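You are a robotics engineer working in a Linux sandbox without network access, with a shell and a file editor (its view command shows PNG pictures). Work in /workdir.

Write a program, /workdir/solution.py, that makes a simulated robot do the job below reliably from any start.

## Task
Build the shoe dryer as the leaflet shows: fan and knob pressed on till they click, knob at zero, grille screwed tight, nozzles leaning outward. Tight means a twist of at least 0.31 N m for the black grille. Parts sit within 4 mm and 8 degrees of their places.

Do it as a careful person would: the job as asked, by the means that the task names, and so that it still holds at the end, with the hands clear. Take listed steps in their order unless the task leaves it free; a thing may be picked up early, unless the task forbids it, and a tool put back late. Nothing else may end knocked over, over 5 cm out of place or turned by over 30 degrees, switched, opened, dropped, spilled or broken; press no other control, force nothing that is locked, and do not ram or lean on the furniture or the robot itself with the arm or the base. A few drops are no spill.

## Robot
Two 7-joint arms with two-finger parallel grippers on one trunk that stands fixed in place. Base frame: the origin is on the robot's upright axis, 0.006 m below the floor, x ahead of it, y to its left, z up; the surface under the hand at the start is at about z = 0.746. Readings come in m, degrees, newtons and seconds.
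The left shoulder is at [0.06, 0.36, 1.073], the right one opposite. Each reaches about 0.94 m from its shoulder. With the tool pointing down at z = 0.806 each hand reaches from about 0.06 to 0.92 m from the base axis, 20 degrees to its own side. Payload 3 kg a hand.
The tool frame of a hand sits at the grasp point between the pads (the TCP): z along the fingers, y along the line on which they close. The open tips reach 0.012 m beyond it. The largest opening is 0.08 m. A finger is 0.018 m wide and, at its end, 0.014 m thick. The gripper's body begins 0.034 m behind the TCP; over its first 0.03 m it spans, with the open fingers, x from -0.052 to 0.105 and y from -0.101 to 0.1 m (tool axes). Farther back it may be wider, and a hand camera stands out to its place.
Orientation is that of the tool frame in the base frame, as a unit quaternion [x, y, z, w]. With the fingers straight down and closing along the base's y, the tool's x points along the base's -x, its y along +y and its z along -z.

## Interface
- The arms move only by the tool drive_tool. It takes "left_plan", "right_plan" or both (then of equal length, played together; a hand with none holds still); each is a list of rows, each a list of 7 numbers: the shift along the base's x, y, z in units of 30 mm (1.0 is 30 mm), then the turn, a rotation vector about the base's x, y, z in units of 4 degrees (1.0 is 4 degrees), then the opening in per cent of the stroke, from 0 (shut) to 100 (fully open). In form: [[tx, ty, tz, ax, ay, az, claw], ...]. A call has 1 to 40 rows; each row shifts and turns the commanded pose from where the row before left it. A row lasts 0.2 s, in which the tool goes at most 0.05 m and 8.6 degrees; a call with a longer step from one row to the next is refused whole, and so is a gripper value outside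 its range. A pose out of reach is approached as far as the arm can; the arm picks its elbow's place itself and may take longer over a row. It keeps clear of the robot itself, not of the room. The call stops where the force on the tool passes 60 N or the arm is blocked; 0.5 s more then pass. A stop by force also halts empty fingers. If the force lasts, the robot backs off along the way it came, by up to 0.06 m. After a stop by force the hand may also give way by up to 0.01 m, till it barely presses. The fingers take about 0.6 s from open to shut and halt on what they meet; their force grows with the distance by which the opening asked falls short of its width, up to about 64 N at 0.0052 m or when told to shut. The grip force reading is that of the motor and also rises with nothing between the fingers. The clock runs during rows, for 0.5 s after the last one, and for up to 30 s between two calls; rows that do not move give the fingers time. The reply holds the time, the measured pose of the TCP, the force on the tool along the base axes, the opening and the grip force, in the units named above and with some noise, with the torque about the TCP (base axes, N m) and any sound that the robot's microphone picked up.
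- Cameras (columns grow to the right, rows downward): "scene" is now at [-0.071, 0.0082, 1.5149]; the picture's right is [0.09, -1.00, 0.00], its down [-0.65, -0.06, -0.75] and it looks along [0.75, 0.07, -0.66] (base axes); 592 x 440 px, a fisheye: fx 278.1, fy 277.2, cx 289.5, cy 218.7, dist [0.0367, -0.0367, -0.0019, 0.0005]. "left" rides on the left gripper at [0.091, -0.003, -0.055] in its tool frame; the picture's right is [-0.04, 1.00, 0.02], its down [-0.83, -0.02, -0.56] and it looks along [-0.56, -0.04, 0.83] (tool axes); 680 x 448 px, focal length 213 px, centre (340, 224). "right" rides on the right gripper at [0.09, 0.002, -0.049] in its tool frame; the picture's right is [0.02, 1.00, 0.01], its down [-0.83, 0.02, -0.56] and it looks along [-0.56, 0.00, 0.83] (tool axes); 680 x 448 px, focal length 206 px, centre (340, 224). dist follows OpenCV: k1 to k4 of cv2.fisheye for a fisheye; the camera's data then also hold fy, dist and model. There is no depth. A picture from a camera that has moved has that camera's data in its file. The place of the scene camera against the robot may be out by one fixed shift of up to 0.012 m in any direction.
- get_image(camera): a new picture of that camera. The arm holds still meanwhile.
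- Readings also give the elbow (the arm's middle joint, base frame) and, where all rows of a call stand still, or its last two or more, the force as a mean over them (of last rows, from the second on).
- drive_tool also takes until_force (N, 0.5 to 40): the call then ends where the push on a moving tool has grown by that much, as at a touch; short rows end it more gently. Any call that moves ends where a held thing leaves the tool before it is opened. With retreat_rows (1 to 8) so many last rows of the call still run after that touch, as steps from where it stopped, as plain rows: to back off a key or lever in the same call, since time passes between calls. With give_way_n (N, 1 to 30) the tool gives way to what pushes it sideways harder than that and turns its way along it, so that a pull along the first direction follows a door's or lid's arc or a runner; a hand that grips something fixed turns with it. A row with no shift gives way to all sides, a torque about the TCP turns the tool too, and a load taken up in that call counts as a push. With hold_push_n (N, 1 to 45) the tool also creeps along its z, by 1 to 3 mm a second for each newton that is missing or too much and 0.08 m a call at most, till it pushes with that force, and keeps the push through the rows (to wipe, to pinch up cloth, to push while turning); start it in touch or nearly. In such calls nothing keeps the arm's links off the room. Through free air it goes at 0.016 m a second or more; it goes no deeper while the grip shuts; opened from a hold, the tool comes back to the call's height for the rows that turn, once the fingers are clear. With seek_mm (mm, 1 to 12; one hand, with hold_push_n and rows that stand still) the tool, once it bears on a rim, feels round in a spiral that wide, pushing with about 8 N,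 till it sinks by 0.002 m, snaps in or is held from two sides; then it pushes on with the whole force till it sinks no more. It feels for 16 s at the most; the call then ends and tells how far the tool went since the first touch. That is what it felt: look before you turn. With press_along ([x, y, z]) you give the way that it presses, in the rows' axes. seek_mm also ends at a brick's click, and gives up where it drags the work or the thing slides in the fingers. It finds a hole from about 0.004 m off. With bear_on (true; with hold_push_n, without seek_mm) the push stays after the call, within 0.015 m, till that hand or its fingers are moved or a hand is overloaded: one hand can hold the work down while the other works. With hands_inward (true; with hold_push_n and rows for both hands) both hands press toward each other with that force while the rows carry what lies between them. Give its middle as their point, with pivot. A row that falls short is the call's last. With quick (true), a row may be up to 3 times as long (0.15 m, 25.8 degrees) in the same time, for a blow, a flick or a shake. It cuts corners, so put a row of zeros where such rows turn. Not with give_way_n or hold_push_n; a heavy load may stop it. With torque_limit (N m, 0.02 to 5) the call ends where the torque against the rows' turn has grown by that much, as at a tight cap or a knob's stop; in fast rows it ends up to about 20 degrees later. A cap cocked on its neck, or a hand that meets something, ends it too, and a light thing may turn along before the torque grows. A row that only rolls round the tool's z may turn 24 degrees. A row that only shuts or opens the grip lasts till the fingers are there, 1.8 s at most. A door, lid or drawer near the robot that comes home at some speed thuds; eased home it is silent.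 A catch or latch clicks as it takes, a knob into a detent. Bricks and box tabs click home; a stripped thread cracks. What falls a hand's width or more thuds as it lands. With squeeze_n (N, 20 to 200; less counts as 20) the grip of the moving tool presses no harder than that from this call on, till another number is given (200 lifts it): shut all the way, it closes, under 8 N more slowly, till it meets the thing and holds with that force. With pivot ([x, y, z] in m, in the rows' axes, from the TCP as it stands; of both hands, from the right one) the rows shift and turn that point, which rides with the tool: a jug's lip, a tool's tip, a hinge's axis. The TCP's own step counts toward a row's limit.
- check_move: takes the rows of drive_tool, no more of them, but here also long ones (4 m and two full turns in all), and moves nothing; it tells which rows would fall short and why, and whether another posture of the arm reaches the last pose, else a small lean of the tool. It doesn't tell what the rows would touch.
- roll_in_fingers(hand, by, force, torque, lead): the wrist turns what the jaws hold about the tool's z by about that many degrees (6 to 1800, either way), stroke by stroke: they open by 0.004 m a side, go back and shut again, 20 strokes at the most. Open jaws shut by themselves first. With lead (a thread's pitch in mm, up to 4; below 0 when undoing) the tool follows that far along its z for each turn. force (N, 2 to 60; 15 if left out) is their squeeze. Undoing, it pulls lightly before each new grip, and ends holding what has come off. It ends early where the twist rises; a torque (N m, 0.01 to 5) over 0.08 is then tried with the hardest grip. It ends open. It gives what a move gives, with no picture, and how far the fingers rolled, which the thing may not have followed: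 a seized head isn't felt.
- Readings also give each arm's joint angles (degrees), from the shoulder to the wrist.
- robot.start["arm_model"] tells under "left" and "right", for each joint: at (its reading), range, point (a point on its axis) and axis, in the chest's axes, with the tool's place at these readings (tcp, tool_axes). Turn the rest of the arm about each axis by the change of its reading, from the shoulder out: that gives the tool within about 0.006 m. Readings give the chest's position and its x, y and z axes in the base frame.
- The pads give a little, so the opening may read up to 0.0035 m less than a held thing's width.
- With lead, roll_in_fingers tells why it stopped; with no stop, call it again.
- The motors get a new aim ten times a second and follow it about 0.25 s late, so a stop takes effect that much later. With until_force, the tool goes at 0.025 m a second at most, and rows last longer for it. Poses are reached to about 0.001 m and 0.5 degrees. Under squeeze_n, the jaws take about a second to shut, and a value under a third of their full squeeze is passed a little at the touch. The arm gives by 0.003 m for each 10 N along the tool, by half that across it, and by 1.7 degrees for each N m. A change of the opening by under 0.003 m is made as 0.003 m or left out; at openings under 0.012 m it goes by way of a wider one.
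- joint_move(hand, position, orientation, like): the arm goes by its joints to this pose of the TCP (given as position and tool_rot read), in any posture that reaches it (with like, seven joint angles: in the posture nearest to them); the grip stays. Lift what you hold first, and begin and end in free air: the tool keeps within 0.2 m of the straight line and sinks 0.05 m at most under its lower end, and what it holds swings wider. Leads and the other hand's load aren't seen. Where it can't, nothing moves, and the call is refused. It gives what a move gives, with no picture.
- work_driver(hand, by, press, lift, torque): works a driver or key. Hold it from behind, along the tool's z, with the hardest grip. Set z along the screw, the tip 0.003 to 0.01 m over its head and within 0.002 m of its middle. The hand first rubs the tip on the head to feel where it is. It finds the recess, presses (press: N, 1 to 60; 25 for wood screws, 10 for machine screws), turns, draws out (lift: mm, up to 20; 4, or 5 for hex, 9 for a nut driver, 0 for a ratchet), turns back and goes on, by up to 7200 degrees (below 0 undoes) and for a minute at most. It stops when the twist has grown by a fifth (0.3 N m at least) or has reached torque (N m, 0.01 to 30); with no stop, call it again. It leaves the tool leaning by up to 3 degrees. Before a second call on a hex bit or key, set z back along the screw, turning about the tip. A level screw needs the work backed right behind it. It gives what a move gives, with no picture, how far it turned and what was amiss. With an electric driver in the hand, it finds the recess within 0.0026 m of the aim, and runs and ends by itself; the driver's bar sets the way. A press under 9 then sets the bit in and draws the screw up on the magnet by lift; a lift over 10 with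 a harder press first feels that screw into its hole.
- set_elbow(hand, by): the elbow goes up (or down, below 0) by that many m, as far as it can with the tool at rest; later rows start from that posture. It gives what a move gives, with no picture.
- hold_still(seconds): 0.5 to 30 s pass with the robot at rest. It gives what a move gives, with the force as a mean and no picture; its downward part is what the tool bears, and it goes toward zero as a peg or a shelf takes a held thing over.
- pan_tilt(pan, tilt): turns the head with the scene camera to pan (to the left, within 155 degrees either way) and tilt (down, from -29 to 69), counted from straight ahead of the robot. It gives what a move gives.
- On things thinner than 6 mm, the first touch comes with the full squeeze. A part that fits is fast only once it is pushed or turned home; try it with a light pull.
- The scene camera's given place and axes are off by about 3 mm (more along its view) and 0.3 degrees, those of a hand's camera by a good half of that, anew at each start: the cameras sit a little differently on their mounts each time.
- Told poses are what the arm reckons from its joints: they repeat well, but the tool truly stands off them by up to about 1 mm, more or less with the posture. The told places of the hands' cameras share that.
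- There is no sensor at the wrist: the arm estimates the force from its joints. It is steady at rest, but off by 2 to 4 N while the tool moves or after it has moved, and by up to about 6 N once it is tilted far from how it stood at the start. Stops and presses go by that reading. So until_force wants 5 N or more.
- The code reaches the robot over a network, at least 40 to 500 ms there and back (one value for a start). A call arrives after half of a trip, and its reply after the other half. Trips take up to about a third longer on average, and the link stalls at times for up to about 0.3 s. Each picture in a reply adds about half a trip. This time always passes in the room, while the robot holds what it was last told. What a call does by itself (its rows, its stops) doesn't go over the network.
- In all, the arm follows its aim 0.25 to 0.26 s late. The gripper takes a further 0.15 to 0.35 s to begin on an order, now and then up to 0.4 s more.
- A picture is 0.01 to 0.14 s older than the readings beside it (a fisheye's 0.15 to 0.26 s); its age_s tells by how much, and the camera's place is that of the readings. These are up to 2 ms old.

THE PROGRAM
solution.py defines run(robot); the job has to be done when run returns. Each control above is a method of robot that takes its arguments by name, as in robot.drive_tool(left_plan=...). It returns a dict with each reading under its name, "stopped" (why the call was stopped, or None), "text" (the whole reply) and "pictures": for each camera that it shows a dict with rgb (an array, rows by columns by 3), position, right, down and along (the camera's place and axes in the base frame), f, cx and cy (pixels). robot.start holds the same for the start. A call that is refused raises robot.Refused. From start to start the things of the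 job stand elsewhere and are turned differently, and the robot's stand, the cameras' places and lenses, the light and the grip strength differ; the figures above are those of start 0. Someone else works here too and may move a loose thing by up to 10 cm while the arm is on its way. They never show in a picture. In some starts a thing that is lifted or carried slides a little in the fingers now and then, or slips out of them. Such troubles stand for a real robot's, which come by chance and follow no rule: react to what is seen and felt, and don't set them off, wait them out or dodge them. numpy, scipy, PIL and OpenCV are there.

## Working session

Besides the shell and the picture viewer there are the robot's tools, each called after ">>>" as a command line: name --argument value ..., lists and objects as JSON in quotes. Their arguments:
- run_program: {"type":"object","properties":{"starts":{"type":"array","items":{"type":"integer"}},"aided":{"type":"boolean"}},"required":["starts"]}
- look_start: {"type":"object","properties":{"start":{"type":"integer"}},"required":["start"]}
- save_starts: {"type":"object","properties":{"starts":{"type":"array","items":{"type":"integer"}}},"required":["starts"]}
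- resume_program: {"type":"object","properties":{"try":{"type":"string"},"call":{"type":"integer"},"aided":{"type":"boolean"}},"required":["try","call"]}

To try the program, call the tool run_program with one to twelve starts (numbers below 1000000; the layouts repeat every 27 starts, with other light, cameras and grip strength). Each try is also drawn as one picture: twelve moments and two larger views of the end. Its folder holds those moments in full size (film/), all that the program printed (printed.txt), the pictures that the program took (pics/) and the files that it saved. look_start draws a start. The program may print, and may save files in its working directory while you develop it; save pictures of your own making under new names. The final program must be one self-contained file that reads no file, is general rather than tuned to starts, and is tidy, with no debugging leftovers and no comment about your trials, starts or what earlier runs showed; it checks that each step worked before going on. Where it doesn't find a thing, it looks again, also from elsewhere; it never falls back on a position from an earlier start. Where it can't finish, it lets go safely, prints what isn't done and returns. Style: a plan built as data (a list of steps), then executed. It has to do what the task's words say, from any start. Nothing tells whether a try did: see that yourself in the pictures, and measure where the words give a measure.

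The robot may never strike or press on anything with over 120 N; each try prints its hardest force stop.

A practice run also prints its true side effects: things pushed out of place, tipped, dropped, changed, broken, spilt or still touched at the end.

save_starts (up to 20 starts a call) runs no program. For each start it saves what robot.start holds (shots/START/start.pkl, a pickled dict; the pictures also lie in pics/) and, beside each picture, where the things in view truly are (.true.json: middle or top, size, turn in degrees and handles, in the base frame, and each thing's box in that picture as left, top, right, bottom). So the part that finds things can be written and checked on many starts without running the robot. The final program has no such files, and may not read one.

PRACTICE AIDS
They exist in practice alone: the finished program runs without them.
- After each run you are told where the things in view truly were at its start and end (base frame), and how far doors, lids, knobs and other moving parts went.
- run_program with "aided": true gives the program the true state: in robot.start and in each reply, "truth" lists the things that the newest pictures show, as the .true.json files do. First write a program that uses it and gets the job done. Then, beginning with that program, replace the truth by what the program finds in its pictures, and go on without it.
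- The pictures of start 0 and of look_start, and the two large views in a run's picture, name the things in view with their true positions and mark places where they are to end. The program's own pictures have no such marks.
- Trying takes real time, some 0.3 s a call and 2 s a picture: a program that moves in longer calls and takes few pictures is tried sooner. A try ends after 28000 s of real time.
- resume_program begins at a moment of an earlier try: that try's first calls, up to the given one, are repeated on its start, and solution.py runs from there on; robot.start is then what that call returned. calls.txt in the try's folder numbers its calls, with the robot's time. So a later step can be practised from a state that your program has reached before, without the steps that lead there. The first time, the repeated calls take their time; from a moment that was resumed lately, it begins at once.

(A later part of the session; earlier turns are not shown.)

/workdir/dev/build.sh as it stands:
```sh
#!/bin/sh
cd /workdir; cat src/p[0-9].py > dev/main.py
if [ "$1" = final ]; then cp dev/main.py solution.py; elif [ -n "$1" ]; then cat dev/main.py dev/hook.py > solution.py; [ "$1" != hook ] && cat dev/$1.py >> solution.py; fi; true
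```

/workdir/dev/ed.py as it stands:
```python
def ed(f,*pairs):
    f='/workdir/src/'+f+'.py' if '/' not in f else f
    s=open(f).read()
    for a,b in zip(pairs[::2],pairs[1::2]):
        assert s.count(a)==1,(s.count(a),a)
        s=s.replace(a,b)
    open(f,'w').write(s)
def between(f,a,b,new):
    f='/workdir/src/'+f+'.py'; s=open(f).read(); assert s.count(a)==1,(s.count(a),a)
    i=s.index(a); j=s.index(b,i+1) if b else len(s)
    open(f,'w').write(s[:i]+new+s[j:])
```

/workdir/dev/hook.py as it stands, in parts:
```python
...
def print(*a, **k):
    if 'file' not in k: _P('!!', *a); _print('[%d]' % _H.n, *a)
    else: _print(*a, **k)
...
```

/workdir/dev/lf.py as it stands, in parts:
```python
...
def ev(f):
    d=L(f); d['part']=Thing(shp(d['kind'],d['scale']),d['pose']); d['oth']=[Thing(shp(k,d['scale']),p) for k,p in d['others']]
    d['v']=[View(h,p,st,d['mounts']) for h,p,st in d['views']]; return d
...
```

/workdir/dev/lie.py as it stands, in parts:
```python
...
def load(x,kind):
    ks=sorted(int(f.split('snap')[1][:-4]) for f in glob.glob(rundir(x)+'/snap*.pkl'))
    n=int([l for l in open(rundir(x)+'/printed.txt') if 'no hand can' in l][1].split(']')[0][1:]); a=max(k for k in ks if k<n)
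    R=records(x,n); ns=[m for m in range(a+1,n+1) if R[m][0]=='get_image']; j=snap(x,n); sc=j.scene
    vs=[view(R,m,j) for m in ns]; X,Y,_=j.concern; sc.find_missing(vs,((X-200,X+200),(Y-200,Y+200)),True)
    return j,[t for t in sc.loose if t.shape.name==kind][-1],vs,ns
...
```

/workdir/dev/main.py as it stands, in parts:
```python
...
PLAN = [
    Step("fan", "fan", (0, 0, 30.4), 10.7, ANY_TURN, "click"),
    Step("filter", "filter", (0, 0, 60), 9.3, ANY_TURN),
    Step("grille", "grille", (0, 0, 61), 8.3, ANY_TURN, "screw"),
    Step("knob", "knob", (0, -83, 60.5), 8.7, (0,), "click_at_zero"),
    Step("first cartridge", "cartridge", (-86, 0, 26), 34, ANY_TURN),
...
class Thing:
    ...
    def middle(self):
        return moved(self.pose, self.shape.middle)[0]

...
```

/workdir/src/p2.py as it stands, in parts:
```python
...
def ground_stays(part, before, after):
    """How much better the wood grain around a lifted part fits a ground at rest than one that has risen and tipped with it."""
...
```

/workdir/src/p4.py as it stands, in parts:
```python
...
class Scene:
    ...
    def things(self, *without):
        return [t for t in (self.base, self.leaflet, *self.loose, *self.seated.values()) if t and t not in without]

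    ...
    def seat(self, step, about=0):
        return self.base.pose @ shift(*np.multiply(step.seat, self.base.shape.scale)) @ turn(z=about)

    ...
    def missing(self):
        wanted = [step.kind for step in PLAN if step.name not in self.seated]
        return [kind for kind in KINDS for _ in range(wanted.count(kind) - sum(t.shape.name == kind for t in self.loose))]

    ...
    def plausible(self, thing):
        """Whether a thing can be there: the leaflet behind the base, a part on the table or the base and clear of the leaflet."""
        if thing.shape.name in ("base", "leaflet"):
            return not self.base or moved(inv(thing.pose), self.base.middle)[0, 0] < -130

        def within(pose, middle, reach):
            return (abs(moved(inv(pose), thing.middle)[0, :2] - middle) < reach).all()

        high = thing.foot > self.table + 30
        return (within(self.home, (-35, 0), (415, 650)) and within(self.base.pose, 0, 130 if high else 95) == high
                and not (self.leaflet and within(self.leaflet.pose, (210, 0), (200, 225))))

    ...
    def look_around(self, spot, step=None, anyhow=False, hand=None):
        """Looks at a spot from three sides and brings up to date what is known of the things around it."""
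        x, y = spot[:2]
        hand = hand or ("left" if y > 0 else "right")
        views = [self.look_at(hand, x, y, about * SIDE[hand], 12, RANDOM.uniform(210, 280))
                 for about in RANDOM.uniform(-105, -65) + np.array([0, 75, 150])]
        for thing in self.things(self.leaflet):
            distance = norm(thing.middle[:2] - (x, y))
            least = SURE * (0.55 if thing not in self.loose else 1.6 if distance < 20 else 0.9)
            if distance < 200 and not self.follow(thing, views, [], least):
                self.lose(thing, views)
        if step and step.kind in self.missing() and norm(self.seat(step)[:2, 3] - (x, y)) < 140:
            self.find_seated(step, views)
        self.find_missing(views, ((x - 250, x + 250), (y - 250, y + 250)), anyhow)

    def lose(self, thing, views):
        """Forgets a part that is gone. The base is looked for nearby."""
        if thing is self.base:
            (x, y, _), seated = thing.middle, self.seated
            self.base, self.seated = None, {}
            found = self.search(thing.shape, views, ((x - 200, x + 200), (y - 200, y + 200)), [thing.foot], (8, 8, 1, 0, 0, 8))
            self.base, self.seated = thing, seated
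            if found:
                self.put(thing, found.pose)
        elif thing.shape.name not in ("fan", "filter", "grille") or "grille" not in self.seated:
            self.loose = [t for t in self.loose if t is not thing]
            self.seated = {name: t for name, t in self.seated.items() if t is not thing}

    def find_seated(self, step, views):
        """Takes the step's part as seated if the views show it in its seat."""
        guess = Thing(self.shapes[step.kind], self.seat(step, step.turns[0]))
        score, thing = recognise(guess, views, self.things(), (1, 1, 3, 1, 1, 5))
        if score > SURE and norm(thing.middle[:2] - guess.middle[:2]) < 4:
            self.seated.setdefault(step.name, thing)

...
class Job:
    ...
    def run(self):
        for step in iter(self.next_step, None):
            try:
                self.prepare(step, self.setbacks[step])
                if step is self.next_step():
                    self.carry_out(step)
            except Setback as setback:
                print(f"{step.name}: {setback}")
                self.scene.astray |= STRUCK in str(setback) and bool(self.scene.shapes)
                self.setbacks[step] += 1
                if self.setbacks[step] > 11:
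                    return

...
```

```bash
cd /workdir/dev; python3 - <<'E'
from ed import *
ed('p4','''        for thing in self.things(self.leaflet):
            distance = norm(thing.middle[:2] - (x, y))
''','''        if step and step.kind in self.missing() and norm(self.seat(step)[:2, 3] - (x, y)) < 140:
            self.find_seated(step, views)
        for thing in self.things(self.leaflet):
            distance = norm(thing.middle[:2] - (x, y))
''','''                self.lose(thing, views)
        if step and step.kind in self.missing() and norm(self.seat(step)[:2, 3] - (x, y)) < 140:
            self.find_seated(step, views)
''','''                self.lose(thing, views)
''','''        """Forgets a part that is gone. The base is looked for nearby."""
        if thing is self.base:
''','''        """Forgets a part that is not seen, unless another one covers it. The base is looked for nearby."""
        covered = [step.onto for step in PLAN if step.name in self.seated] + ["fan", "filter", "grille"] * ("grille" in self.seated)
        if thing is self.base:
''','''        elif thing.shape.name not in ("fan", "filter", "grille") or "grille" not in self.seated:
''','''        elif thing not in map(self.seated.get, covered):
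''','''        high = thing.foot > self.table + 30
        return (within(self.home, (-35, 0), (415, 650)) and within(self.base.pose, 0, 130 if high else 95) == high
''','''        high, walls = thing.foot > self.table + 30, np.multiply((118, 108), self.base.shape.scale)
        return (within(self.home, (-35, 0), (415, 650)) and within(self.base.pose, 0, 130 if high else walls) == high
''','if self.setbacks[step] > 11:','if self.setbacks[step] > 15:')
E
./build.sh hook; cat > lf3.py <<'E'
from lf import *
import time
res={}
for f in sorted(glob.glob('lifts/*.pkl'))[int(sys.argv[1])::2]:
    d=ev(f); t=time.time(); res[d['name']]=(ground_stays(d['part'],*d['v']),d['load'],time.time()-t)
pickle.dump(res,open(f'/tmp/lh{sys.argv[1]}.pkl','wb'))
E
(python3 lf3.py 0 & python3 lf3.py 1; wait); python3 - <<'E'
import pickle,numpy as np
ld=lambda k:{**pickle.load(open(f'/tmp/{k}0.pkl','rb')),**pickle.load(open(f'/tmp/{k}1.pkl','rb'))}
r,h=ld('lg'),ld('lh'); N=list(r); free=np.array([r[n]['v0'][0]-r[n]['v0'][1]>-.08 for n in N]); a=np.array([h[n] for n in N])
m=2+50*a[:,0]-a[:,1]
print('free',free.sum(),np.sort(m[free])[:10].round(1),'stuck',(~free).sum(),np.sort(m[~free])[::-1][:10].round(1),np.sort(a[~free,0])[::-1][:5].round(2),'cpu',a[:,2].mean())
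E
```

```text
free 604 [1.7 3.2 5.5 6.  6.5 7.2 7.3 7.7 8.  8.1] stuck 120 [ -7.6  -7.7  -8.2  -8.9  -9.   -9.7  -9.8 -10.1 -10.6 -10.8] [-0.11 -0.12 -0.12 -0.13 -0.13] cpu 0.051216766320539446
```

>>> run_program --starts '[244,253,258,260,266,268,271,287,295,218,219,220]'

```text
start 244: the program ran to its end; ended at 1266 s after 754 calls; force stops 0; side effects: none; picture: runs/083_start244/film.png
truly, at the start (base frame, m): shoe dryer base middle [0.712, 0.096, 0.776], turned -96.0 degrees; short black duct middle [0.751, -0.176, 0.783], turned 138.0 degrees; teal nozzle middle [0.893, 0.447, 0.795], turned 79.0 degrees; short black duct middle [0.726, -0.101, 0.783], turned 34.0 degrees; teal nozzle middle [0.824, 0.502, 0.794], turned 38.0 degrees; long white duct middle [0.806, -0.097, 0.811], turned -168.0 degrees; teal nozzle middle [0.845, 0.313, 0.794], turned 151.0 degrees; long white duct middle [0.76, -0.309, 0.803], turned 166.0 degrees; teal nozzle middle [0.754, 0.371, 0.794], turned 102.0 degrees; yellow charcoal cartridge middle [0.84, -0.288, 0.762], turned -135.0 degrees; yellow charcoal cartridge middle [0.587, -0.238, 0.769], turned -96.0 degrees; blue filter middle [0.634, 0.498, 0.754], turned 166.0 degrees; white fan wheel middle [0.625, -0.139, 0.758], turned -96.0 degrees; black grille middle [0.614, 0.368, 0.762], turned -109.0 degrees; orange timer knob middle [0.723, 0.437, 0.755], turned 87.0 degrees; duct board middle [0.695, -0.184, 0.748], turned -96.0 degrees
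truly, at the end (base frame, m): shoe dryer base middle [0.712, 0.096, 0.776], turned -96.0 degrees; short black duct middle [0.65, 0.182, 0.831], turned 84.0 degrees; teal nozzle middle [0.652, 0.195, 0.897], turned 84.0 degrees; short black duct middle [0.634, 0.024, 0.831], turned 84.0 degrees; teal nozzle middle [0.632, 0.012, 0.897], turned -96.0 degrees; long white duct middle [0.79, 0.168, 0.859], turned 84.0 degrees; teal nozzle middle [0.792, 0.181, 0.953], turned 84.0 degrees; long white duct middle [0.774, 0.01, 0.859], turned -96.0 degrees; teal nozzle middle [0.772, -0.003, 0.953], turned -97.0 degrees; yellow charcoal cartridge middle [0.704, 0.016, 0.787], turned 130.0 degrees; yellow charcoal cartridge middle [0.72, 0.176, 0.786], turned -128.0 degrees; blue filter middle [0.712, 0.096, 0.801], turned 118.0 degrees; black grille middle [0.712, 0.096, 0.81], turned 95.0 degrees; orange timer knob middle [0.636, 0.104, 0.802], turned -97.0 degrees
[67] fan: the fan is not where it was
[617] second low nozzle: the part is not yet off its peg
[682] second low nozzle: the part is not yet off its peg
[754] The shoe dryer is built.
[754] time 1265.6 cpu 90

start 253: the program ran to its end; ended at 1049 s after 648 calls; force stops 0; side effects: none; picture: runs/083_start253/film.png
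truly, at the start (base frame, m): shoe dryer base middle [0.702, 0.073, 0.784], turned -89.0 degrees; short black duct middle [0.739, -0.191, 0.791], turned 92.0 degrees; teal nozzle middle [0.809, 0.446, 0.802], turned -3.0 degrees; short black duct middle [0.772, -0.256, 0.791], turned -69.0 degrees; teal nozzle middle [0.694, 0.418, 0.802], turned -155.0 degrees; long white duct middle [0.83, -0.211, 0.819], turned 77.0 degrees; teal nozzle middle [0.804, 0.28, 0.802], turned -91.0 degrees; long white duct middle [0.748, -0.12, 0.811], turned -133.0 degrees; teal nozzle middle [0.727, 0.282, 0.802], turned -91.0 degrees; yellow charcoal cartridge middle [0.756, -0.325, 0.777], turned -20.0 degrees; yellow charcoal cartridge middle [0.609, -0.31, 0.777], turned -88.0 degrees; blue filter middle [0.533, 0.426, 0.761], turned -146.0 degrees; white fan wheel middle [0.633, -0.208, 0.766], turned -88.0 degrees; black grille middle [0.596, 0.295, 0.77], turned 152.0 degrees; orange timer knob middle [0.606, 0.387, 0.762], turned -24.0 degrees; duct board middle [0.708, -0.243, 0.756], turned -88.0 degrees
truly, at the end (base frame, m): shoe dryer base middle [0.701, 0.071, 0.784], turned -89.0 degrees; short black duct middle [0.63, 0.15, 0.839], turned 91.0 degrees; teal nozzle middle [0.772, -0.02, 0.96], turned -89.0 degrees; short black duct middle [0.631, -0.008, 0.839], turned -89.0 degrees; teal nozzle middle [0.77, 0.164, 0.96], turned 91.0 degrees; long white duct middle [0.772, -0.008, 0.867], turned 91.0 degrees; teal nozzle middle [0.63, 0.162, 0.905], turned 91.0 degrees; long white duct middle [0.77, 0.152, 0.867], turned -89.0 degrees; teal nozzle middle [0.631, -0.021, 0.905], turned -89.0 degrees; yellow charcoal cartridge middle [0.702, -0.008, 0.794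], turned 137.0 degrees; yellow charcoal cartridge middle [0.7, 0.151, 0.794], turned -163.0 degrees; blue filter middle [0.702, 0.071, 0.809], turned 178.0 degrees; black grille middle [0.701, 0.071, 0.818], turned -175.0 degrees; orange timer knob middle [0.624, 0.071, 0.81], turned -90.0 degrees
[648] The shoe dryer is built.
[648] time 1048.7 cpu 60

start 258: the program ran to its end; ended at 1315 s after 731 calls; force stops 0; side effects: none; picture: runs/083_start258/film.png
truly, at the start (base frame, m): shoe dryer base middle [0.675, 0.061, 0.78], turned -85.0 degrees; short black duct middle [0.802, -0.312, 0.787], turned -80.0 degrees; teal nozzle middle [0.734, 0.453, 0.798], turned 107.0 degrees; short black duct middle [0.755, -0.306, 0.787], turned 70.0 degrees; teal nozzle middle [0.664, 0.432, 0.798], turned 107.0 degrees; long white duct middle [0.815, -0.219, 0.816], turned 176.0 degrees; teal nozzle middle [0.768, 0.342, 0.798], turned -73.0 degrees; long white duct middle [0.748, -0.13, 0.816], turned 11.0 degrees; teal nozzle middle [0.685, 0.303, 0.798], turned 20.0 degrees; yellow charcoal cartridge middle [0.701, -0.294, 0.773], turned 97.0 degrees; yellow charcoal cartridge middle [0.592, -0.295, 0.773], turned -88.0 degrees; blue filter middle [0.533, 0.467, 0.756], turned 35.0 degrees; white fan wheel middle [0.618, -0.189, 0.762], turned -88.0 degrees; black grille middle [0.551, 0.252, 0.765], turned 39.0 degrees; orange timer knob middle [0.646, 0.338, 0.757], turned -145.0 degrees; duct board middle [0.696, -0.225, 0.751], turned -88.0 degrees
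truly, at the end (base frame, m): shoe dryer base middle [0.675, 0.061, 0.78], turned -85.0 degrees; short black duct middle [0.596, 0.137, 0.837], turned -85.0 degrees; teal nozzle middle [0.61, -0.039, 0.905], turned -85.0 degrees; short black duct middle [0.609, -0.027, 0.837], turned 95.0 degrees; teal nozzle middle [0.595, 0.15, 0.905], turned 94.0 degrees; long white duct middle [0.741, 0.148, 0.866], turned 95.0 degrees; teal nozzle middle [0.755, -0.028, 0.963], turned -86.0 degrees; long white duct middle [0.754, -0.015, 0.866], turned 95.0 degrees; teal nozzle middle [0.739, 0.161, 0.963], turned 95.0 degrees; yellow charcoal cartridge middle [0.681, -0.021, 0.79], turned 29.0 degrees; yellow charcoal cartridge middle [0.668, 0.143, 0.79], turned -14.0 degrees; blue filter middle [0.675, 0.061, 0.806], turned 6.0 degrees; black grille middle [0.675, 0.061, 0.815], turned 18.0 degrees; orange timer knob middle [0.596, 0.054, 0.807], turned -85.0 degrees
[67] fan: the fan is not where it was
[467] first high nozzle: the left arm stopped: out of reach
[731] The shoe dryer is built.
[731] time 1314.4 cpu 99

start 260: the program ran to its end; ended at 4095 s after 1618 calls; force stops 2, the hardest at 65 N; side effects: none; picture: runs/083_start260/film.png
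truly, at the start (base frame, m): shoe dryer base middle [0.7, 0.027, 0.778], turned -98.0 degrees; short black duct middle [0.84, -0.372, 0.753], turned -106.0 degrees; teal nozzle middle [0.842, 0.375, 0.796], turned 80.0 degrees; short black duct middle [0.813, -0.194, 0.784], turned -94.0 degrees; teal nozzle middle [0.771, 0.388, 0.796], turned 80.0 degrees; long white duct middle [0.788, -0.267, 0.812], turned 28.0 degrees; teal nozzle middle [0.822, 0.263, 0.796], turned -100.0 degrees; long white duct middle [0.724, -0.354, 0.812], turned 100.0 degrees; teal nozzle middle [0.751, 0.276, 0.796], turned -100.0 degrees; yellow charcoal cartridge middle [0.732, -0.296, 0.77], turned 36.0 degrees; yellow charcoal cartridge middle [0.562, -0.303, 0.77], turned -98.0 degrees; blue filter middle [0.696, 0.439, 0.755], turned 35.0 degrees; white fan wheel middle [0.604, -0.205, 0.76], turned -98.0 degrees; black grille middle [0.607, 0.243, 0.764], turned 42.0 degrees; orange timer knob middle [0.692, 0.361, 0.756], turned 33.0 degrees; duct board middle [0.673, -0.252, 0.749], turned -98.0 degrees
truly, at the end (base frame, m): shoe dryer base middle [0.631, -0.015, 0.778], turned -79.0 degrees; short black duct middle [0.577, -0.108, 0.833], turned 101.0 degrees; teal nozzle middle [0.58, -0.12, 0.9], turned -78.0 degrees; short black duct middle [0.545, 0.05, 0.833], turned -78.0 degrees; teal nozzle middle [0.671, -0.028, 0.831], turned 69.0 degrees; long white duct middle [0.574, 0.021, 0.823], turned 71.0 degrees; teal nozzle middle [0.874, 0.262, 0.796], turned -90.0 degrees; long white duct middle [0.716, -0.079, 0.861], turned 101.0 degrees; teal nozzle middle [0.719, -0.091, 0.956], turned -79.0 degrees; yellow charcoal cartridge middle [0.647, -0.093, 0.787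], turned -58.0 degrees; yellow charcoal cartridge middle [0.615, 0.064, 0.787], turned -21.0 degrees; blue filter middle [0.631, -0.015, 0.803], turned 104.0 degrees; black grille middle [0.631, -0.015, 0.812], turned 28.0 degrees; orange timer knob middle [0.555, -0.03, 0.804], turned -78.0 degrees
[67] fan: the fan is not where it was
[410] first high nozzle: the part has left the fingers
[685] second low nozzle: the left arm stopped: stopped in row 7 (left hand): the force on the tool passed its limit at 65 N (the readings are from after the stop); the commanded pose is now the measured one
[787] knob: the knob is not where it was
[895] knob: the left hand has met something
[971] knob: the left hand has met something
[1049] knob: the left hand has met something
[1127] knob: the left hand has met something
[1205] knob: the left hand has met something
[1286] knob: the knob is turned another way than it seemed
[1297] knob: the left hand has met something
[1376] knob: the left hand has met something
[1457] knob: the left hand has met something
[1481] knob: the knob is not where it was
[1505] knob: the knob is not where it was
[1529] knob: the left arm stopped: stopped in row 2 (left hand): the force on the tool passed its limit at 60 N (the readings are from after the stop); the commanded pose is now the measured one
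[1565] knob: the left hand has met something
[1589] knob: the left hand has met something
[1613] knob: the left hand has met something
[1618] Not done: knob, second cartridge, first long duct, first high nozzle, second high nozzle, second short duct, first low nozzle, second low nozzle
[1618] time 4094.7 cpu 1478

start 266: the program ran to its end; ended at 1066 s after 664 calls; force stops 0; side effects: none; picture: runs/083_start266/film.png
truly, at the start (base frame, m): shoe dryer base middle [0.659, 0.297, 0.79], turned -80.0 degrees; short black duct middle [0.709, 0.101, 0.796], turned -86.0 degrees; teal nozzle middle [0.749, 0.654, 0.807], turned 99.0 degrees; short black duct middle [0.729, -0.013, 0.796], turned 108.0 degrees; teal nozzle middle [0.618, 0.697, 0.807], turned -105.0 degrees; long white duct middle [0.845, -0.157, 0.763], turned -7.0 degrees; teal nozzle middle [0.769, 0.506, 0.807], turned 91.0 degrees; long white duct middle [0.792, -0.162, 0.768], turned -159.0 degrees; teal nozzle middle [0.693, 0.533, 0.807], turned -83.0 degrees; yellow charcoal cartridge middle [0.815, -0.109, 0.762], turned 176.0 degrees; yellow charcoal cartridge middle [0.625, -0.064, 0.782], turned -80.0 degrees; blue filter middle [0.46, 0.675, 0.761], turned -116.0 degrees; white fan wheel middle [0.635, 0.048, 0.77], turned -80.0 degrees; black grille middle [0.491, 0.494, 0.771], turned -6.0 degrees; orange timer knob middle [0.648, 0.582, 0.765], turned -179.0 degrees; duct board middle [0.719, 0.023, 0.759], turned -80.0 degrees
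truly, at the end (base frame, m): shoe dryer base middle [0.661, 0.299, 0.79], turned -80.0 degrees; short black duct middle [0.601, 0.202, 0.848], turned -81.0 degrees; teal nozzle middle [0.603, 0.189, 0.918], turned -81.0 degrees; short black duct middle [0.572, 0.369, 0.848], turned 100.0 degrees; teal nozzle middle [0.718, 0.408, 0.977], turned 100.0 degrees; long white duct middle [0.749, 0.229, 0.877], turned 100.0 degrees; teal nozzle middle [0.569, 0.382, 0.918], turned 100.0 degrees; long white duct middle [0.72, 0.395, 0.877], turned 100.0 degrees; teal nozzle middle [0.751, 0.215, 0.977], turned -81.0 degrees; yellow charcoal cartridge middle [0.675, 0.215, 0.799], turned -176.0 degrees; yellow charcoal cartridge middle [0.646, 0.383, 0.799], turned -109.0 degrees; blue filter middle [0.661, 0.299, 0.816], turned -149.0 degrees; black grille middle [0.661, 0.299, 0.825], turned 28.0 degrees; orange timer knob middle [0.58, 0.285, 0.817], turned -79.0 degrees
[664] The shoe dryer is built.
[664] time 1066.2 cpu 147

start 268: the program ran to its end; ended at 1760 s after 1101 calls; force stops 0; side effects: dryer board b was pushed out of place; picture: runs/083_start268/film.png
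truly, at the start (base frame, m): shoe dryer base middle [0.646, 0.284, 0.77], turned -81.0 degrees; short black duct middle [0.779, 0.012, 0.777], turned -50.0 degrees; teal nozzle middle [0.711, 0.676, 0.789], turned 111.0 degrees; short black duct middle [0.794, 0.106, 0.777], turned 137.0 degrees; teal nozzle middle [0.644, 0.651, 0.789], turned 111.0 degrees; long white duct middle [0.851, -0.05, 0.805], turned -173.0 degrees; teal nozzle middle [0.752, 0.568, 0.789], turned -69.0 degrees; long white duct middle [0.828, -0.186, 0.744], turned 179.0 degrees; teal nozzle middle [0.684, 0.542, 0.789], turned -69.0 degrees; yellow charcoal cartridge middle [0.856, 0.06, 0.755], turned 69.0 degrees; yellow charcoal cartridge middle [0.612, -0.091, 0.762], turned -80.0 degrees; blue filter middle [0.473, 0.607, 0.747], turned -110.0 degrees; white fan wheel middle [0.622, 0.017, 0.752], turned -80.0 degrees; black grille middle [0.42, 0.489, 0.747], turned -80.0 degrees; orange timer knob middle [0.579, 0.622, 0.748], turned 63.0 degrees; duct board middle [0.704, -0.008, 0.741], turned -80.0 degrees
truly, at the end (base frame, m): shoe dryer base middle [0.651, 0.149, 0.77], turned -91.0 degrees; short black duct middle [0.578, 0.069, 0.826], turned -91.0 degrees; teal nozzle middle [0.577, 0.056, 0.894], turned -91.0 degrees; short black duct middle [0.581, 0.231, 0.826], turned -91.0 degrees; teal nozzle middle [0.581, 0.244, 0.894], turned 89.0 degrees; long white duct middle [0.725, 0.229, 0.855], turned 89.0 degrees; teal nozzle middle [0.726, 0.241, 0.951], turned 89.0 degrees; long white duct middle [0.722, 0.066, 0.855], turned 89.0 degrees; teal nozzle middle [0.721, 0.053, 0.951], turned -91.0 degrees; yellow charcoal cartridge middle [0.65, 0.067, 0.78],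 turned -114.0 degrees; yellow charcoal cartridge middle [0.653, 0.231, 0.78], turned -105.0 degrees; blue filter middle [0.652, 0.148, 0.795], turned -152.0 degrees; black grille middle [0.651, 0.149, 0.804], turned 85.0 degrees; orange timer knob middle [0.573, 0.15, 0.796], turned -91.0 degrees; nozzle board middle [0.402, 0.572, 0.742], turned 164.0 degrees
[198] knob: the part has left the fingers
[249] knob: the knob is turned another way than it seemed
[596] first high nozzle: the part has left the fingers
[631] first high nozzle: the base is not where it was
[648] withdrawing: the left arm stopped: out of reach
[689] first high nozzle: the nozzle is not where it was
[807] first high nozzle: the fingers did not close on the part
[1101] The shoe dryer is built.
[1101] time 1760.3 cpu 169

start 271: the program ran to its end; ended at 1329 s after 786 calls; force stops 0; side effects: none; picture: runs/083_start271/film.png
truly, at the start (base frame, m): shoe dryer base middle [0.712, 0.096, 0.776], turned -96.0 degrees; short black duct middle [0.752, -0.175, 0.783], turned 138.0 degrees; teal nozzle middle [0.893, 0.447, 0.795], turned 79.0 degrees; short black duct middle [0.726, -0.101, 0.783], turned 34.0 degrees; teal nozzle middle [0.824, 0.502, 0.794], turned 38.0 degrees; long white duct middle [0.806, -0.097, 0.811], turned -168.0 degrees; teal nozzle middle [0.845, 0.313, 0.794], turned 151.0 degrees; long white duct middle [0.76, -0.309, 0.803], turned 166.0 degrees; teal nozzle middle [0.754, 0.371, 0.794], turned 102.0 degrees; yellow charcoal cartridge middle [0.84, -0.288, 0.762], turned -135.0 degrees; yellow charcoal cartridge middle [0.587, -0.238, 0.769], turned -96.0 degrees; blue filter middle [0.633, 0.498, 0.754], turned 166.0 degrees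; white fan wheel middle [0.625, -0.139, 0.758], turned -96.0 degrees; black grille middle [0.614, 0.368, 0.762], turned -109.0 degrees; orange timer knob middle [0.723, 0.437, 0.755], turned 88.0 degrees; duct board middle [0.695, -0.183, 0.748], turned -96.0 degrees
truly, at the end (base frame, m): shoe dryer base middle [0.709, 0.097, 0.776], turned -95.0 degrees; short black duct middle [0.646, 0.182, 0.831], turned 86.0 degrees; teal nozzle middle [0.647, 0.195, 0.897], turned 86.0 degrees; short black duct middle [0.632, 0.024, 0.831], turned 85.0 degrees; teal nozzle middle [0.631, 0.011, 0.897], turned -94.0 degrees; long white duct middle [0.786, 0.17, 0.859], turned 85.0 degrees; teal nozzle middle [0.788, 0.183, 0.953], turned 85.0 degrees; long white duct middle [0.772, 0.012, 0.859], turned -95.0 degrees; teal nozzle middle [0.771, 0.0, 0.953], turned -95.0 degrees; yellow charcoal cartridge middle [0.702, 0.018, 0.787], turned -39.0 degrees; yellow charcoal cartridge middle [0.717, 0.176, 0.786], turned -140.0 degrees; blue filter middle [0.71, 0.097, 0.802], turned 121.0 degrees; black grille middle [0.709, 0.097, 0.81], turned 106.0 degrees; orange timer knob middle [0.633, 0.104, 0.802], turned -95.0 degrees
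[689] second low nozzle: the part is not yet off its peg
[786] The shoe dryer is built.
[786] time 1328.6 cpu 94

start 287: the program ran to its end; ended at 1460 s after 857 calls; force stops 0; side effects: none; picture: runs/083_start287/film.png
truly, at the start (base frame, m): shoe dryer base middle [0.7, 0.027, 0.778], turned -98.0 degrees; short black duct middle [0.846, -0.374, 0.753], turned -105.0 degrees; teal nozzle middle [0.842, 0.375, 0.796], turned 80.0 degrees; short black duct middle [0.813, -0.194, 0.784], turned -94.0 degrees; teal nozzle middle [0.771, 0.388, 0.796], turned 80.0 degrees; long white duct middle [0.788, -0.267, 0.812], turned 28.0 degrees; teal nozzle middle [0.822, 0.263, 0.796], turned -100.0 degrees; long white duct middle [0.724, -0.354, 0.812], turned 100.0 degrees; teal nozzle middle [0.751, 0.276, 0.796], turned -100.0 degrees; yellow charcoal cartridge middle [0.732, -0.296, 0.77], turned 36.0 degrees; yellow charcoal cartridge middle [0.562, -0.303, 0.77], turned -98.0 degrees; blue filter middle [0.696, 0.439, 0.755], turned 35.0 degrees; white fan wheel middle [0.604, -0.205, 0.76], turned -98.0 degrees; black grille middle [0.607, 0.243, 0.764], turned 42.0 degrees; orange timer knob middle [0.692, 0.361, 0.756], turned 33.0 degrees; duct board middle [0.673, -0.252, 0.749], turned -98.0 degrees
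truly, at the end (base frame, m): shoe dryer base middle [0.7, 0.027, 0.778], turned -98.0 degrees; short black duct middle [0.619, -0.043, 0.833], turned -98.0 degrees; teal nozzle middle [0.758, -0.075, 0.956], turned -98.0 degrees; short black duct middle [0.64, 0.116, 0.833], turned -98.0 degrees; teal nozzle middle [0.783, 0.109, 0.956], turned 82.0 degrees; long white duct middle [0.781, 0.097, 0.861], turned 82.0 degrees; teal nozzle middle [0.642, 0.129, 0.9], turned 83.0 degrees; long white duct middle [0.76, -0.062, 0.861], turned -98.0 degrees; teal nozzle middle [0.618, -0.056, 0.9], turned -97.0 degrees; yellow charcoal cartridge middle [0.689, -0.052, 0.787], turned -50.0 degrees; yellow charcoal cartridge middle [0.711, 0.106, 0.787], turned -43.0 degrees; blue filter middle [0.699, 0.027, 0.803], turned 83.0 degrees; black grille middle [0.7, 0.027, 0.812], turned 10.0 degrees; orange timer knob middle [0.623, 0.038, 0.804], turned -97.0 degrees
[451] first high nozzle: the left arm stopped: out of reach
[686] first low nozzle: the part has left the fingers
[686] withdrawing: the part has left the fingers
[730] first low nozzle: the part has left the fingers
[730] withdrawing: the part has left the fingers
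[857] The shoe dryer is built.
[857] time 1459.8 cpu 102

start 295: the program ran to its end; ended at 912 s after 518 calls; force stops 0; side effects: none; picture: runs/083_start295/film.png
truly, at the start (base frame, m): shoe dryer base middle [0.646, 0.284, 0.77], turned -81.0 degrees; short black duct middle [0.779, 0.012, 0.777], turned -50.0 degrees; teal nozzle middle [0.711, 0.676, 0.789], turned 111.0 degrees; short black duct middle [0.794, 0.106, 0.777], turned 137.0 degrees; teal nozzle middle [0.643, 0.651, 0.789], turned 111.0 degrees; long white duct middle [0.851, -0.049, 0.805], turned -173.0 degrees; teal nozzle middle [0.752, 0.568, 0.789], turned -69.0 degrees; long white duct middle [0.832, -0.169, 0.744], turned -175.0 degrees; teal nozzle middle [0.684, 0.543, 0.789], turned -69.0 degrees; yellow charcoal cartridge middle [0.856, 0.06, 0.755], turned 69.0 degrees; yellow charcoal cartridge middle [0.612, -0.091, 0.762], turned -80.0 degrees; blue filter middle [0.473, 0.607, 0.747], turned -110.0 degrees; white fan wheel middle [0.622, 0.017, 0.752], turned -80.0 degrees; black grille middle [0.42, 0.489, 0.747], turned -80.0 degrees; orange timer knob middle [0.579, 0.623, 0.748], turned 63.0 degrees; duct board middle [0.704, -0.008, 0.741], turned -80.0 degrees
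truly, at the end (base frame, m): shoe dryer base middle [0.526, 0.193, 0.77], turned -81.0 degrees; short black duct middle [0.779, 0.012, 0.777], turned -50.0 degrees; teal nozzle middle [0.711, 0.676, 0.789], turned 111.0 degrees; short black duct middle [0.794, 0.106, 0.777], turned 137.0 degrees; teal nozzle middle [0.644, 0.651, 0.789], turned 111.0 degrees; long white duct middle [0.851, -0.049, 0.805], turned -173.0 degrees; teal nozzle middle [0.752, 0.569, 0.789], turned -69.0 degrees; long white duct middle [0.832, -0.169, 0.744], turned -175.0 degrees; teal nozzle middle [0.684, 0.543, 0.789], turned -69.0 degrees; yellow charcoal cartridge middle [0.856, 0.06, 0.755], turned 69.0 degrees; yellow charcoal cartridge middle [0.612, -0.091, 0.762], turned -80.0 degrees; blue filter middle [0.527, 0.192, 0.795], turned -143.0 degrees; black grille middle [0.526, 0.193, 0.804], turned 94.0 degrees; orange timer knob middle [0.554, 0.403, 0.743], turned -40.0 degrees
[200] knob: the part has left the fingers
[311] knob: no hand can bring the part to its seat
[332] knob: the knob is turned another way than it seemed
[337] knob: no hand can bring the part to its seat
[346] knob: no hand can bring the part to its seat
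[358] knob: no hand can bring the part to its seat
[370] knob: no hand can bring the part to its seat
[382] knob: no hand can bring the part to its seat
[394] knob: no hand can bring the part to its seat
[406] knob: no hand can bring the part to its seat
[453] knob: the knob is turned another way than it seemed
[464] knob: the knob is turned another way than it seemed
[476] knob: the knob is turned another way than it seemed
[488] knob: the knob is turned another way than it seemed
[500] knob: the knob is turned another way than it seemed
[512] knob: the knob is turned another way than it seemed
[518] Not done: knob, first cartridge, second cartridge, first long duct, second long duct, first high nozzle, second high nozzle, first short duct, second short duct, first low nozzle, second low nozzle
[518] time 911.5 cpu 149

start 218: the program ran to its end; ended at 1890 s after 993 calls; force stops 0; side effects: none; picture: runs/083_start218/film.png
truly, at the start (base frame, m): shoe dryer base middle [0.743, 0.021, 0.781], turned -101.0 degrees; short black duct middle [0.825, -0.319, 0.787], turned 129.0 degrees; teal nozzle middle [0.953, 0.312, 0.798], turned 67.0 degrees; short black duct middle [0.717, -0.292, 0.787], turned -156.0 degrees; teal nozzle middle [0.882, 0.368, 0.798], turned 163.0 degrees; long white duct middle [0.818, -0.206, 0.815], turned 110.0 degrees; teal nozzle middle [0.909, 0.21, 0.798], turned -113.0 degrees; long white duct middle [0.776, -0.375, 0.815], turned -160.0 degrees; teal nozzle middle [0.84, 0.239, 0.798], turned -114.0 degrees; yellow charcoal cartridge middle [0.778, -0.308, 0.773], turned -41.0 degrees; yellow charcoal cartridge middle [0.597, -0.319, 0.773], turned -102.0 degrees; blue filter middle [0.76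, 0.409, 0.757], turned 70.0 degrees; white fan wheel middle [0.646, -0.225, 0.763], turned -102.0 degrees; black grille middle [0.658, 0.233, 0.763], turned -139.0 degrees; orange timer knob middle [0.798, 0.281, 0.758], turned 140.0 degrees; duct board middle [0.711, -0.277, 0.752], turned -102.0 degrees
truly, at the end (base frame, m): shoe dryer base middle [0.707, 0.022, 0.781], turned -105.0 degrees; short black duct middle [0.659, 0.117, 0.835], turned 75.0 degrees; teal nozzle middle [0.663, 0.129, 0.902], turned 73.0 degrees; short black duct middle [0.618, -0.037, 0.835], turned -105.0 degrees; teal nozzle middle [0.615, -0.049, 0.902], turned -106.0 degrees; long white duct middle [0.755, -0.073, 0.863], turned -105.0 degrees; teal nozzle middle [0.799, 0.093, 0.957], turned 76.0 degrees; long white duct middle [0.795, 0.081, 0.863], turned -105.0 degrees; teal nozzle middle [0.752, -0.085, 0.957], turned -106.0 degrees; yellow charcoal cartridge middle [0.686, -0.055, 0.79], turned 4.0 degrees; yellow charcoal cartridge middle [0.727, 0.099, 0.79], turned 152.0 degrees; blue filter middle [0.707, 0.022, 0.805], turned 35.0 degrees; black grille middle [0.707, 0.022, 0.814], turned 107.0 degrees; orange timer knob middle [0.632, 0.042, 0.806], turned -106.0 degrees
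[607] second high nozzle: the nozzle is not where it was
[709] first low nozzle: no hand can bring the part to its seat
[723] first low nozzle: no hand can bring the part to its seat
[876] first low nozzle: the part does not go in
[993] The shoe dryer is built.
[993] time 1890.0 cpu 121

start 219: the program ran to its end; ended at 767 s after 558 calls; force stops 0; side effects: none; picture: runs/083_start219/film.png
truly, at the start (base frame, m): shoe dryer base middle [0.67, 0.129, 0.776], turned -93.0 degrees; short black duct middle [0.672, -0.064, 0.782], turned 129.0 degrees; teal nozzle middle [0.792, 0.456, 0.793], turned -76.0 degrees; short black duct middle [0.769, -0.146, 0.782], turned -62.0 degrees; teal nozzle middle [0.726, 0.498, 0.793], turned 146.0 degrees; long white duct middle [0.816, -0.277, 0.803], turned 150.0 degrees; teal nozzle middle [0.795, 0.304, 0.793], turned -25.0 degrees; long white duct middle [0.797, -0.073, 0.811], turned -62.0 degrees; teal nozzle middle [0.72, 0.338, 0.793], turned -97.0 degrees; yellow charcoal cartridge middle [0.663, -0.116, 0.768], turned 157.0 degrees; yellow charcoal cartridge middle [0.53, -0.176, 0.768], turned -103.0 degrees; blue filter middle [0.531, 0.511, 0.749], turned -96.0 degrees; white fan wheel middle [0.581, -0.082, 0.757], turned -103.0 degrees; black grille middle [0.566, 0.359, 0.761], turned -150.0 degrees; orange timer knob middle [0.638, 0.504, 0.753], turned 98.0 degrees; duct board middle [0.646, -0.136, 0.747], turned -103.0 degrees
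truly, at the end (base frame, m): shoe dryer base middle [0.67, 0.129, 0.776], turned -93.0 degrees; short black duct middle [0.594, 0.052, 0.831], turned 87.0 degrees; teal nozzle middle [0.736, 0.032, 0.955], turned -93.0 degrees; short black duct middle [0.603, 0.213, 0.831], turned -92.0 degrees; teal nozzle middle [0.746, 0.218, 0.955], turned 87.0 degrees; long white duct middle [0.736, 0.044, 0.859], turned -93.0 degrees; teal nozzle middle [0.593, 0.039, 0.898], turned -93.0 degrees; long white duct middle [0.745, 0.206, 0.859], turned -92.0 degrees; teal nozzle middle [0.603, 0.226, 0.898], turned 88.0 degrees; yellow charcoal cartridge middle [0.665, 0.048, 0.785], turned 150.0 degrees; yellow charcoal cartridge middle [0.674, 0.21, 0.785], turned 7.0 degrees; blue filter middle [0.67, 0.128, 0.801], turned -105.0 degrees; black grille middle [0.67, 0.129, 0.81], turned 144.0 degrees; orange timer knob middle [0.592, 0.133, 0.802], turned -91.0 degrees
[558] The shoe dryer is built.
[558] time 767.1 cpu 64

start 220: the program ran to its end; ended at 1088 s after 755 calls; force stops 0; side effects: none; picture: runs/083_start220/film.png
truly, at the start (base frame, m): shoe dryer base middle [0.749, -0.088, 0.773], turned -104.0 degrees; short black duct middle [0.824, -0.321, 0.78], turned 104.0 degrees; teal nozzle middle [0.935, 0.241, 0.791], turned 82.0 degrees; short black duct middle [0.695, -0.412, 0.78], turned -104.0 degrees; teal nozzle middle [0.862, 0.251, 0.791], turned 82.0 degrees; long white duct middle [0.768, -0.391, 0.808], turned 6.0 degrees; teal nozzle middle [0.921, 0.133, 0.791], turned -98.0 degrees; long white duct middle [0.768, -0.287, 0.808], turned -55.0 degrees; teal nozzle middle [0.798, 0.154, 0.791], turned 124.0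 degrees; yellow charcoal cartridge middle [0.648, -0.478, 0.746], turned 159.0 degrees; yellow charcoal cartridge middle [0.559, -0.381, 0.765], turned -109.0 degrees; blue filter middle [0.722, 0.333, 0.749], turned -60.0 degrees; white fan wheel middle [0.62, -0.29, 0.754], turned -109.0 degrees; black grille middle [0.662, 0.117, 0.755], turned 56.0 degrees; orange timer knob middle [0.804, 0.221, 0.75], turned -94.0 degrees; duct board middle [0.68, -0.352, 0.743], turned -109.0 degrees
truly, at the end (base frame, m): shoe dryer base middle [0.707, -0.079, 0.773], turned -103.0 degrees; short black duct middle [0.617, -0.143, 0.83], turned -102.0 degrees; teal nozzle middle [0.659, 0.03, 0.898], turned 77.0 degrees; short black duct middle [0.655, 0.017, 0.83], turned -103.0 degrees; teal nozzle middle [0.614, -0.155, 0.898], turned -103.0 degrees; long white duct middle [0.797, -0.016, 0.858], turned 77.0 degrees; teal nozzle middle [0.8, -0.004, 0.956], turned 77.0 degrees; long white duct middle [0.76, -0.176, 0.858], turned 77.0 degrees; teal nozzle middle [0.757, -0.189, 0.956], turned -103.0 degrees; yellow charcoal cartridge middle [0.688, -0.16, 0.783], turned -103.0 degrees; yellow charcoal cartridge middle [0.725, 0.001, 0.783], turned -54.0 degrees; blue filter middle [0.708, -0.08, 0.798], turned -92.0 degrees; black grille middle [0.707, -0.079, 0.808], turned 91.0 degrees; orange timer knob middle [0.63, -0.061, 0.799], turned -104.0 degrees
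[637] first low nozzle: the part has left the fingers
[755] The shoe dryer is built.
[755] time 1088.1 cpu 95
```

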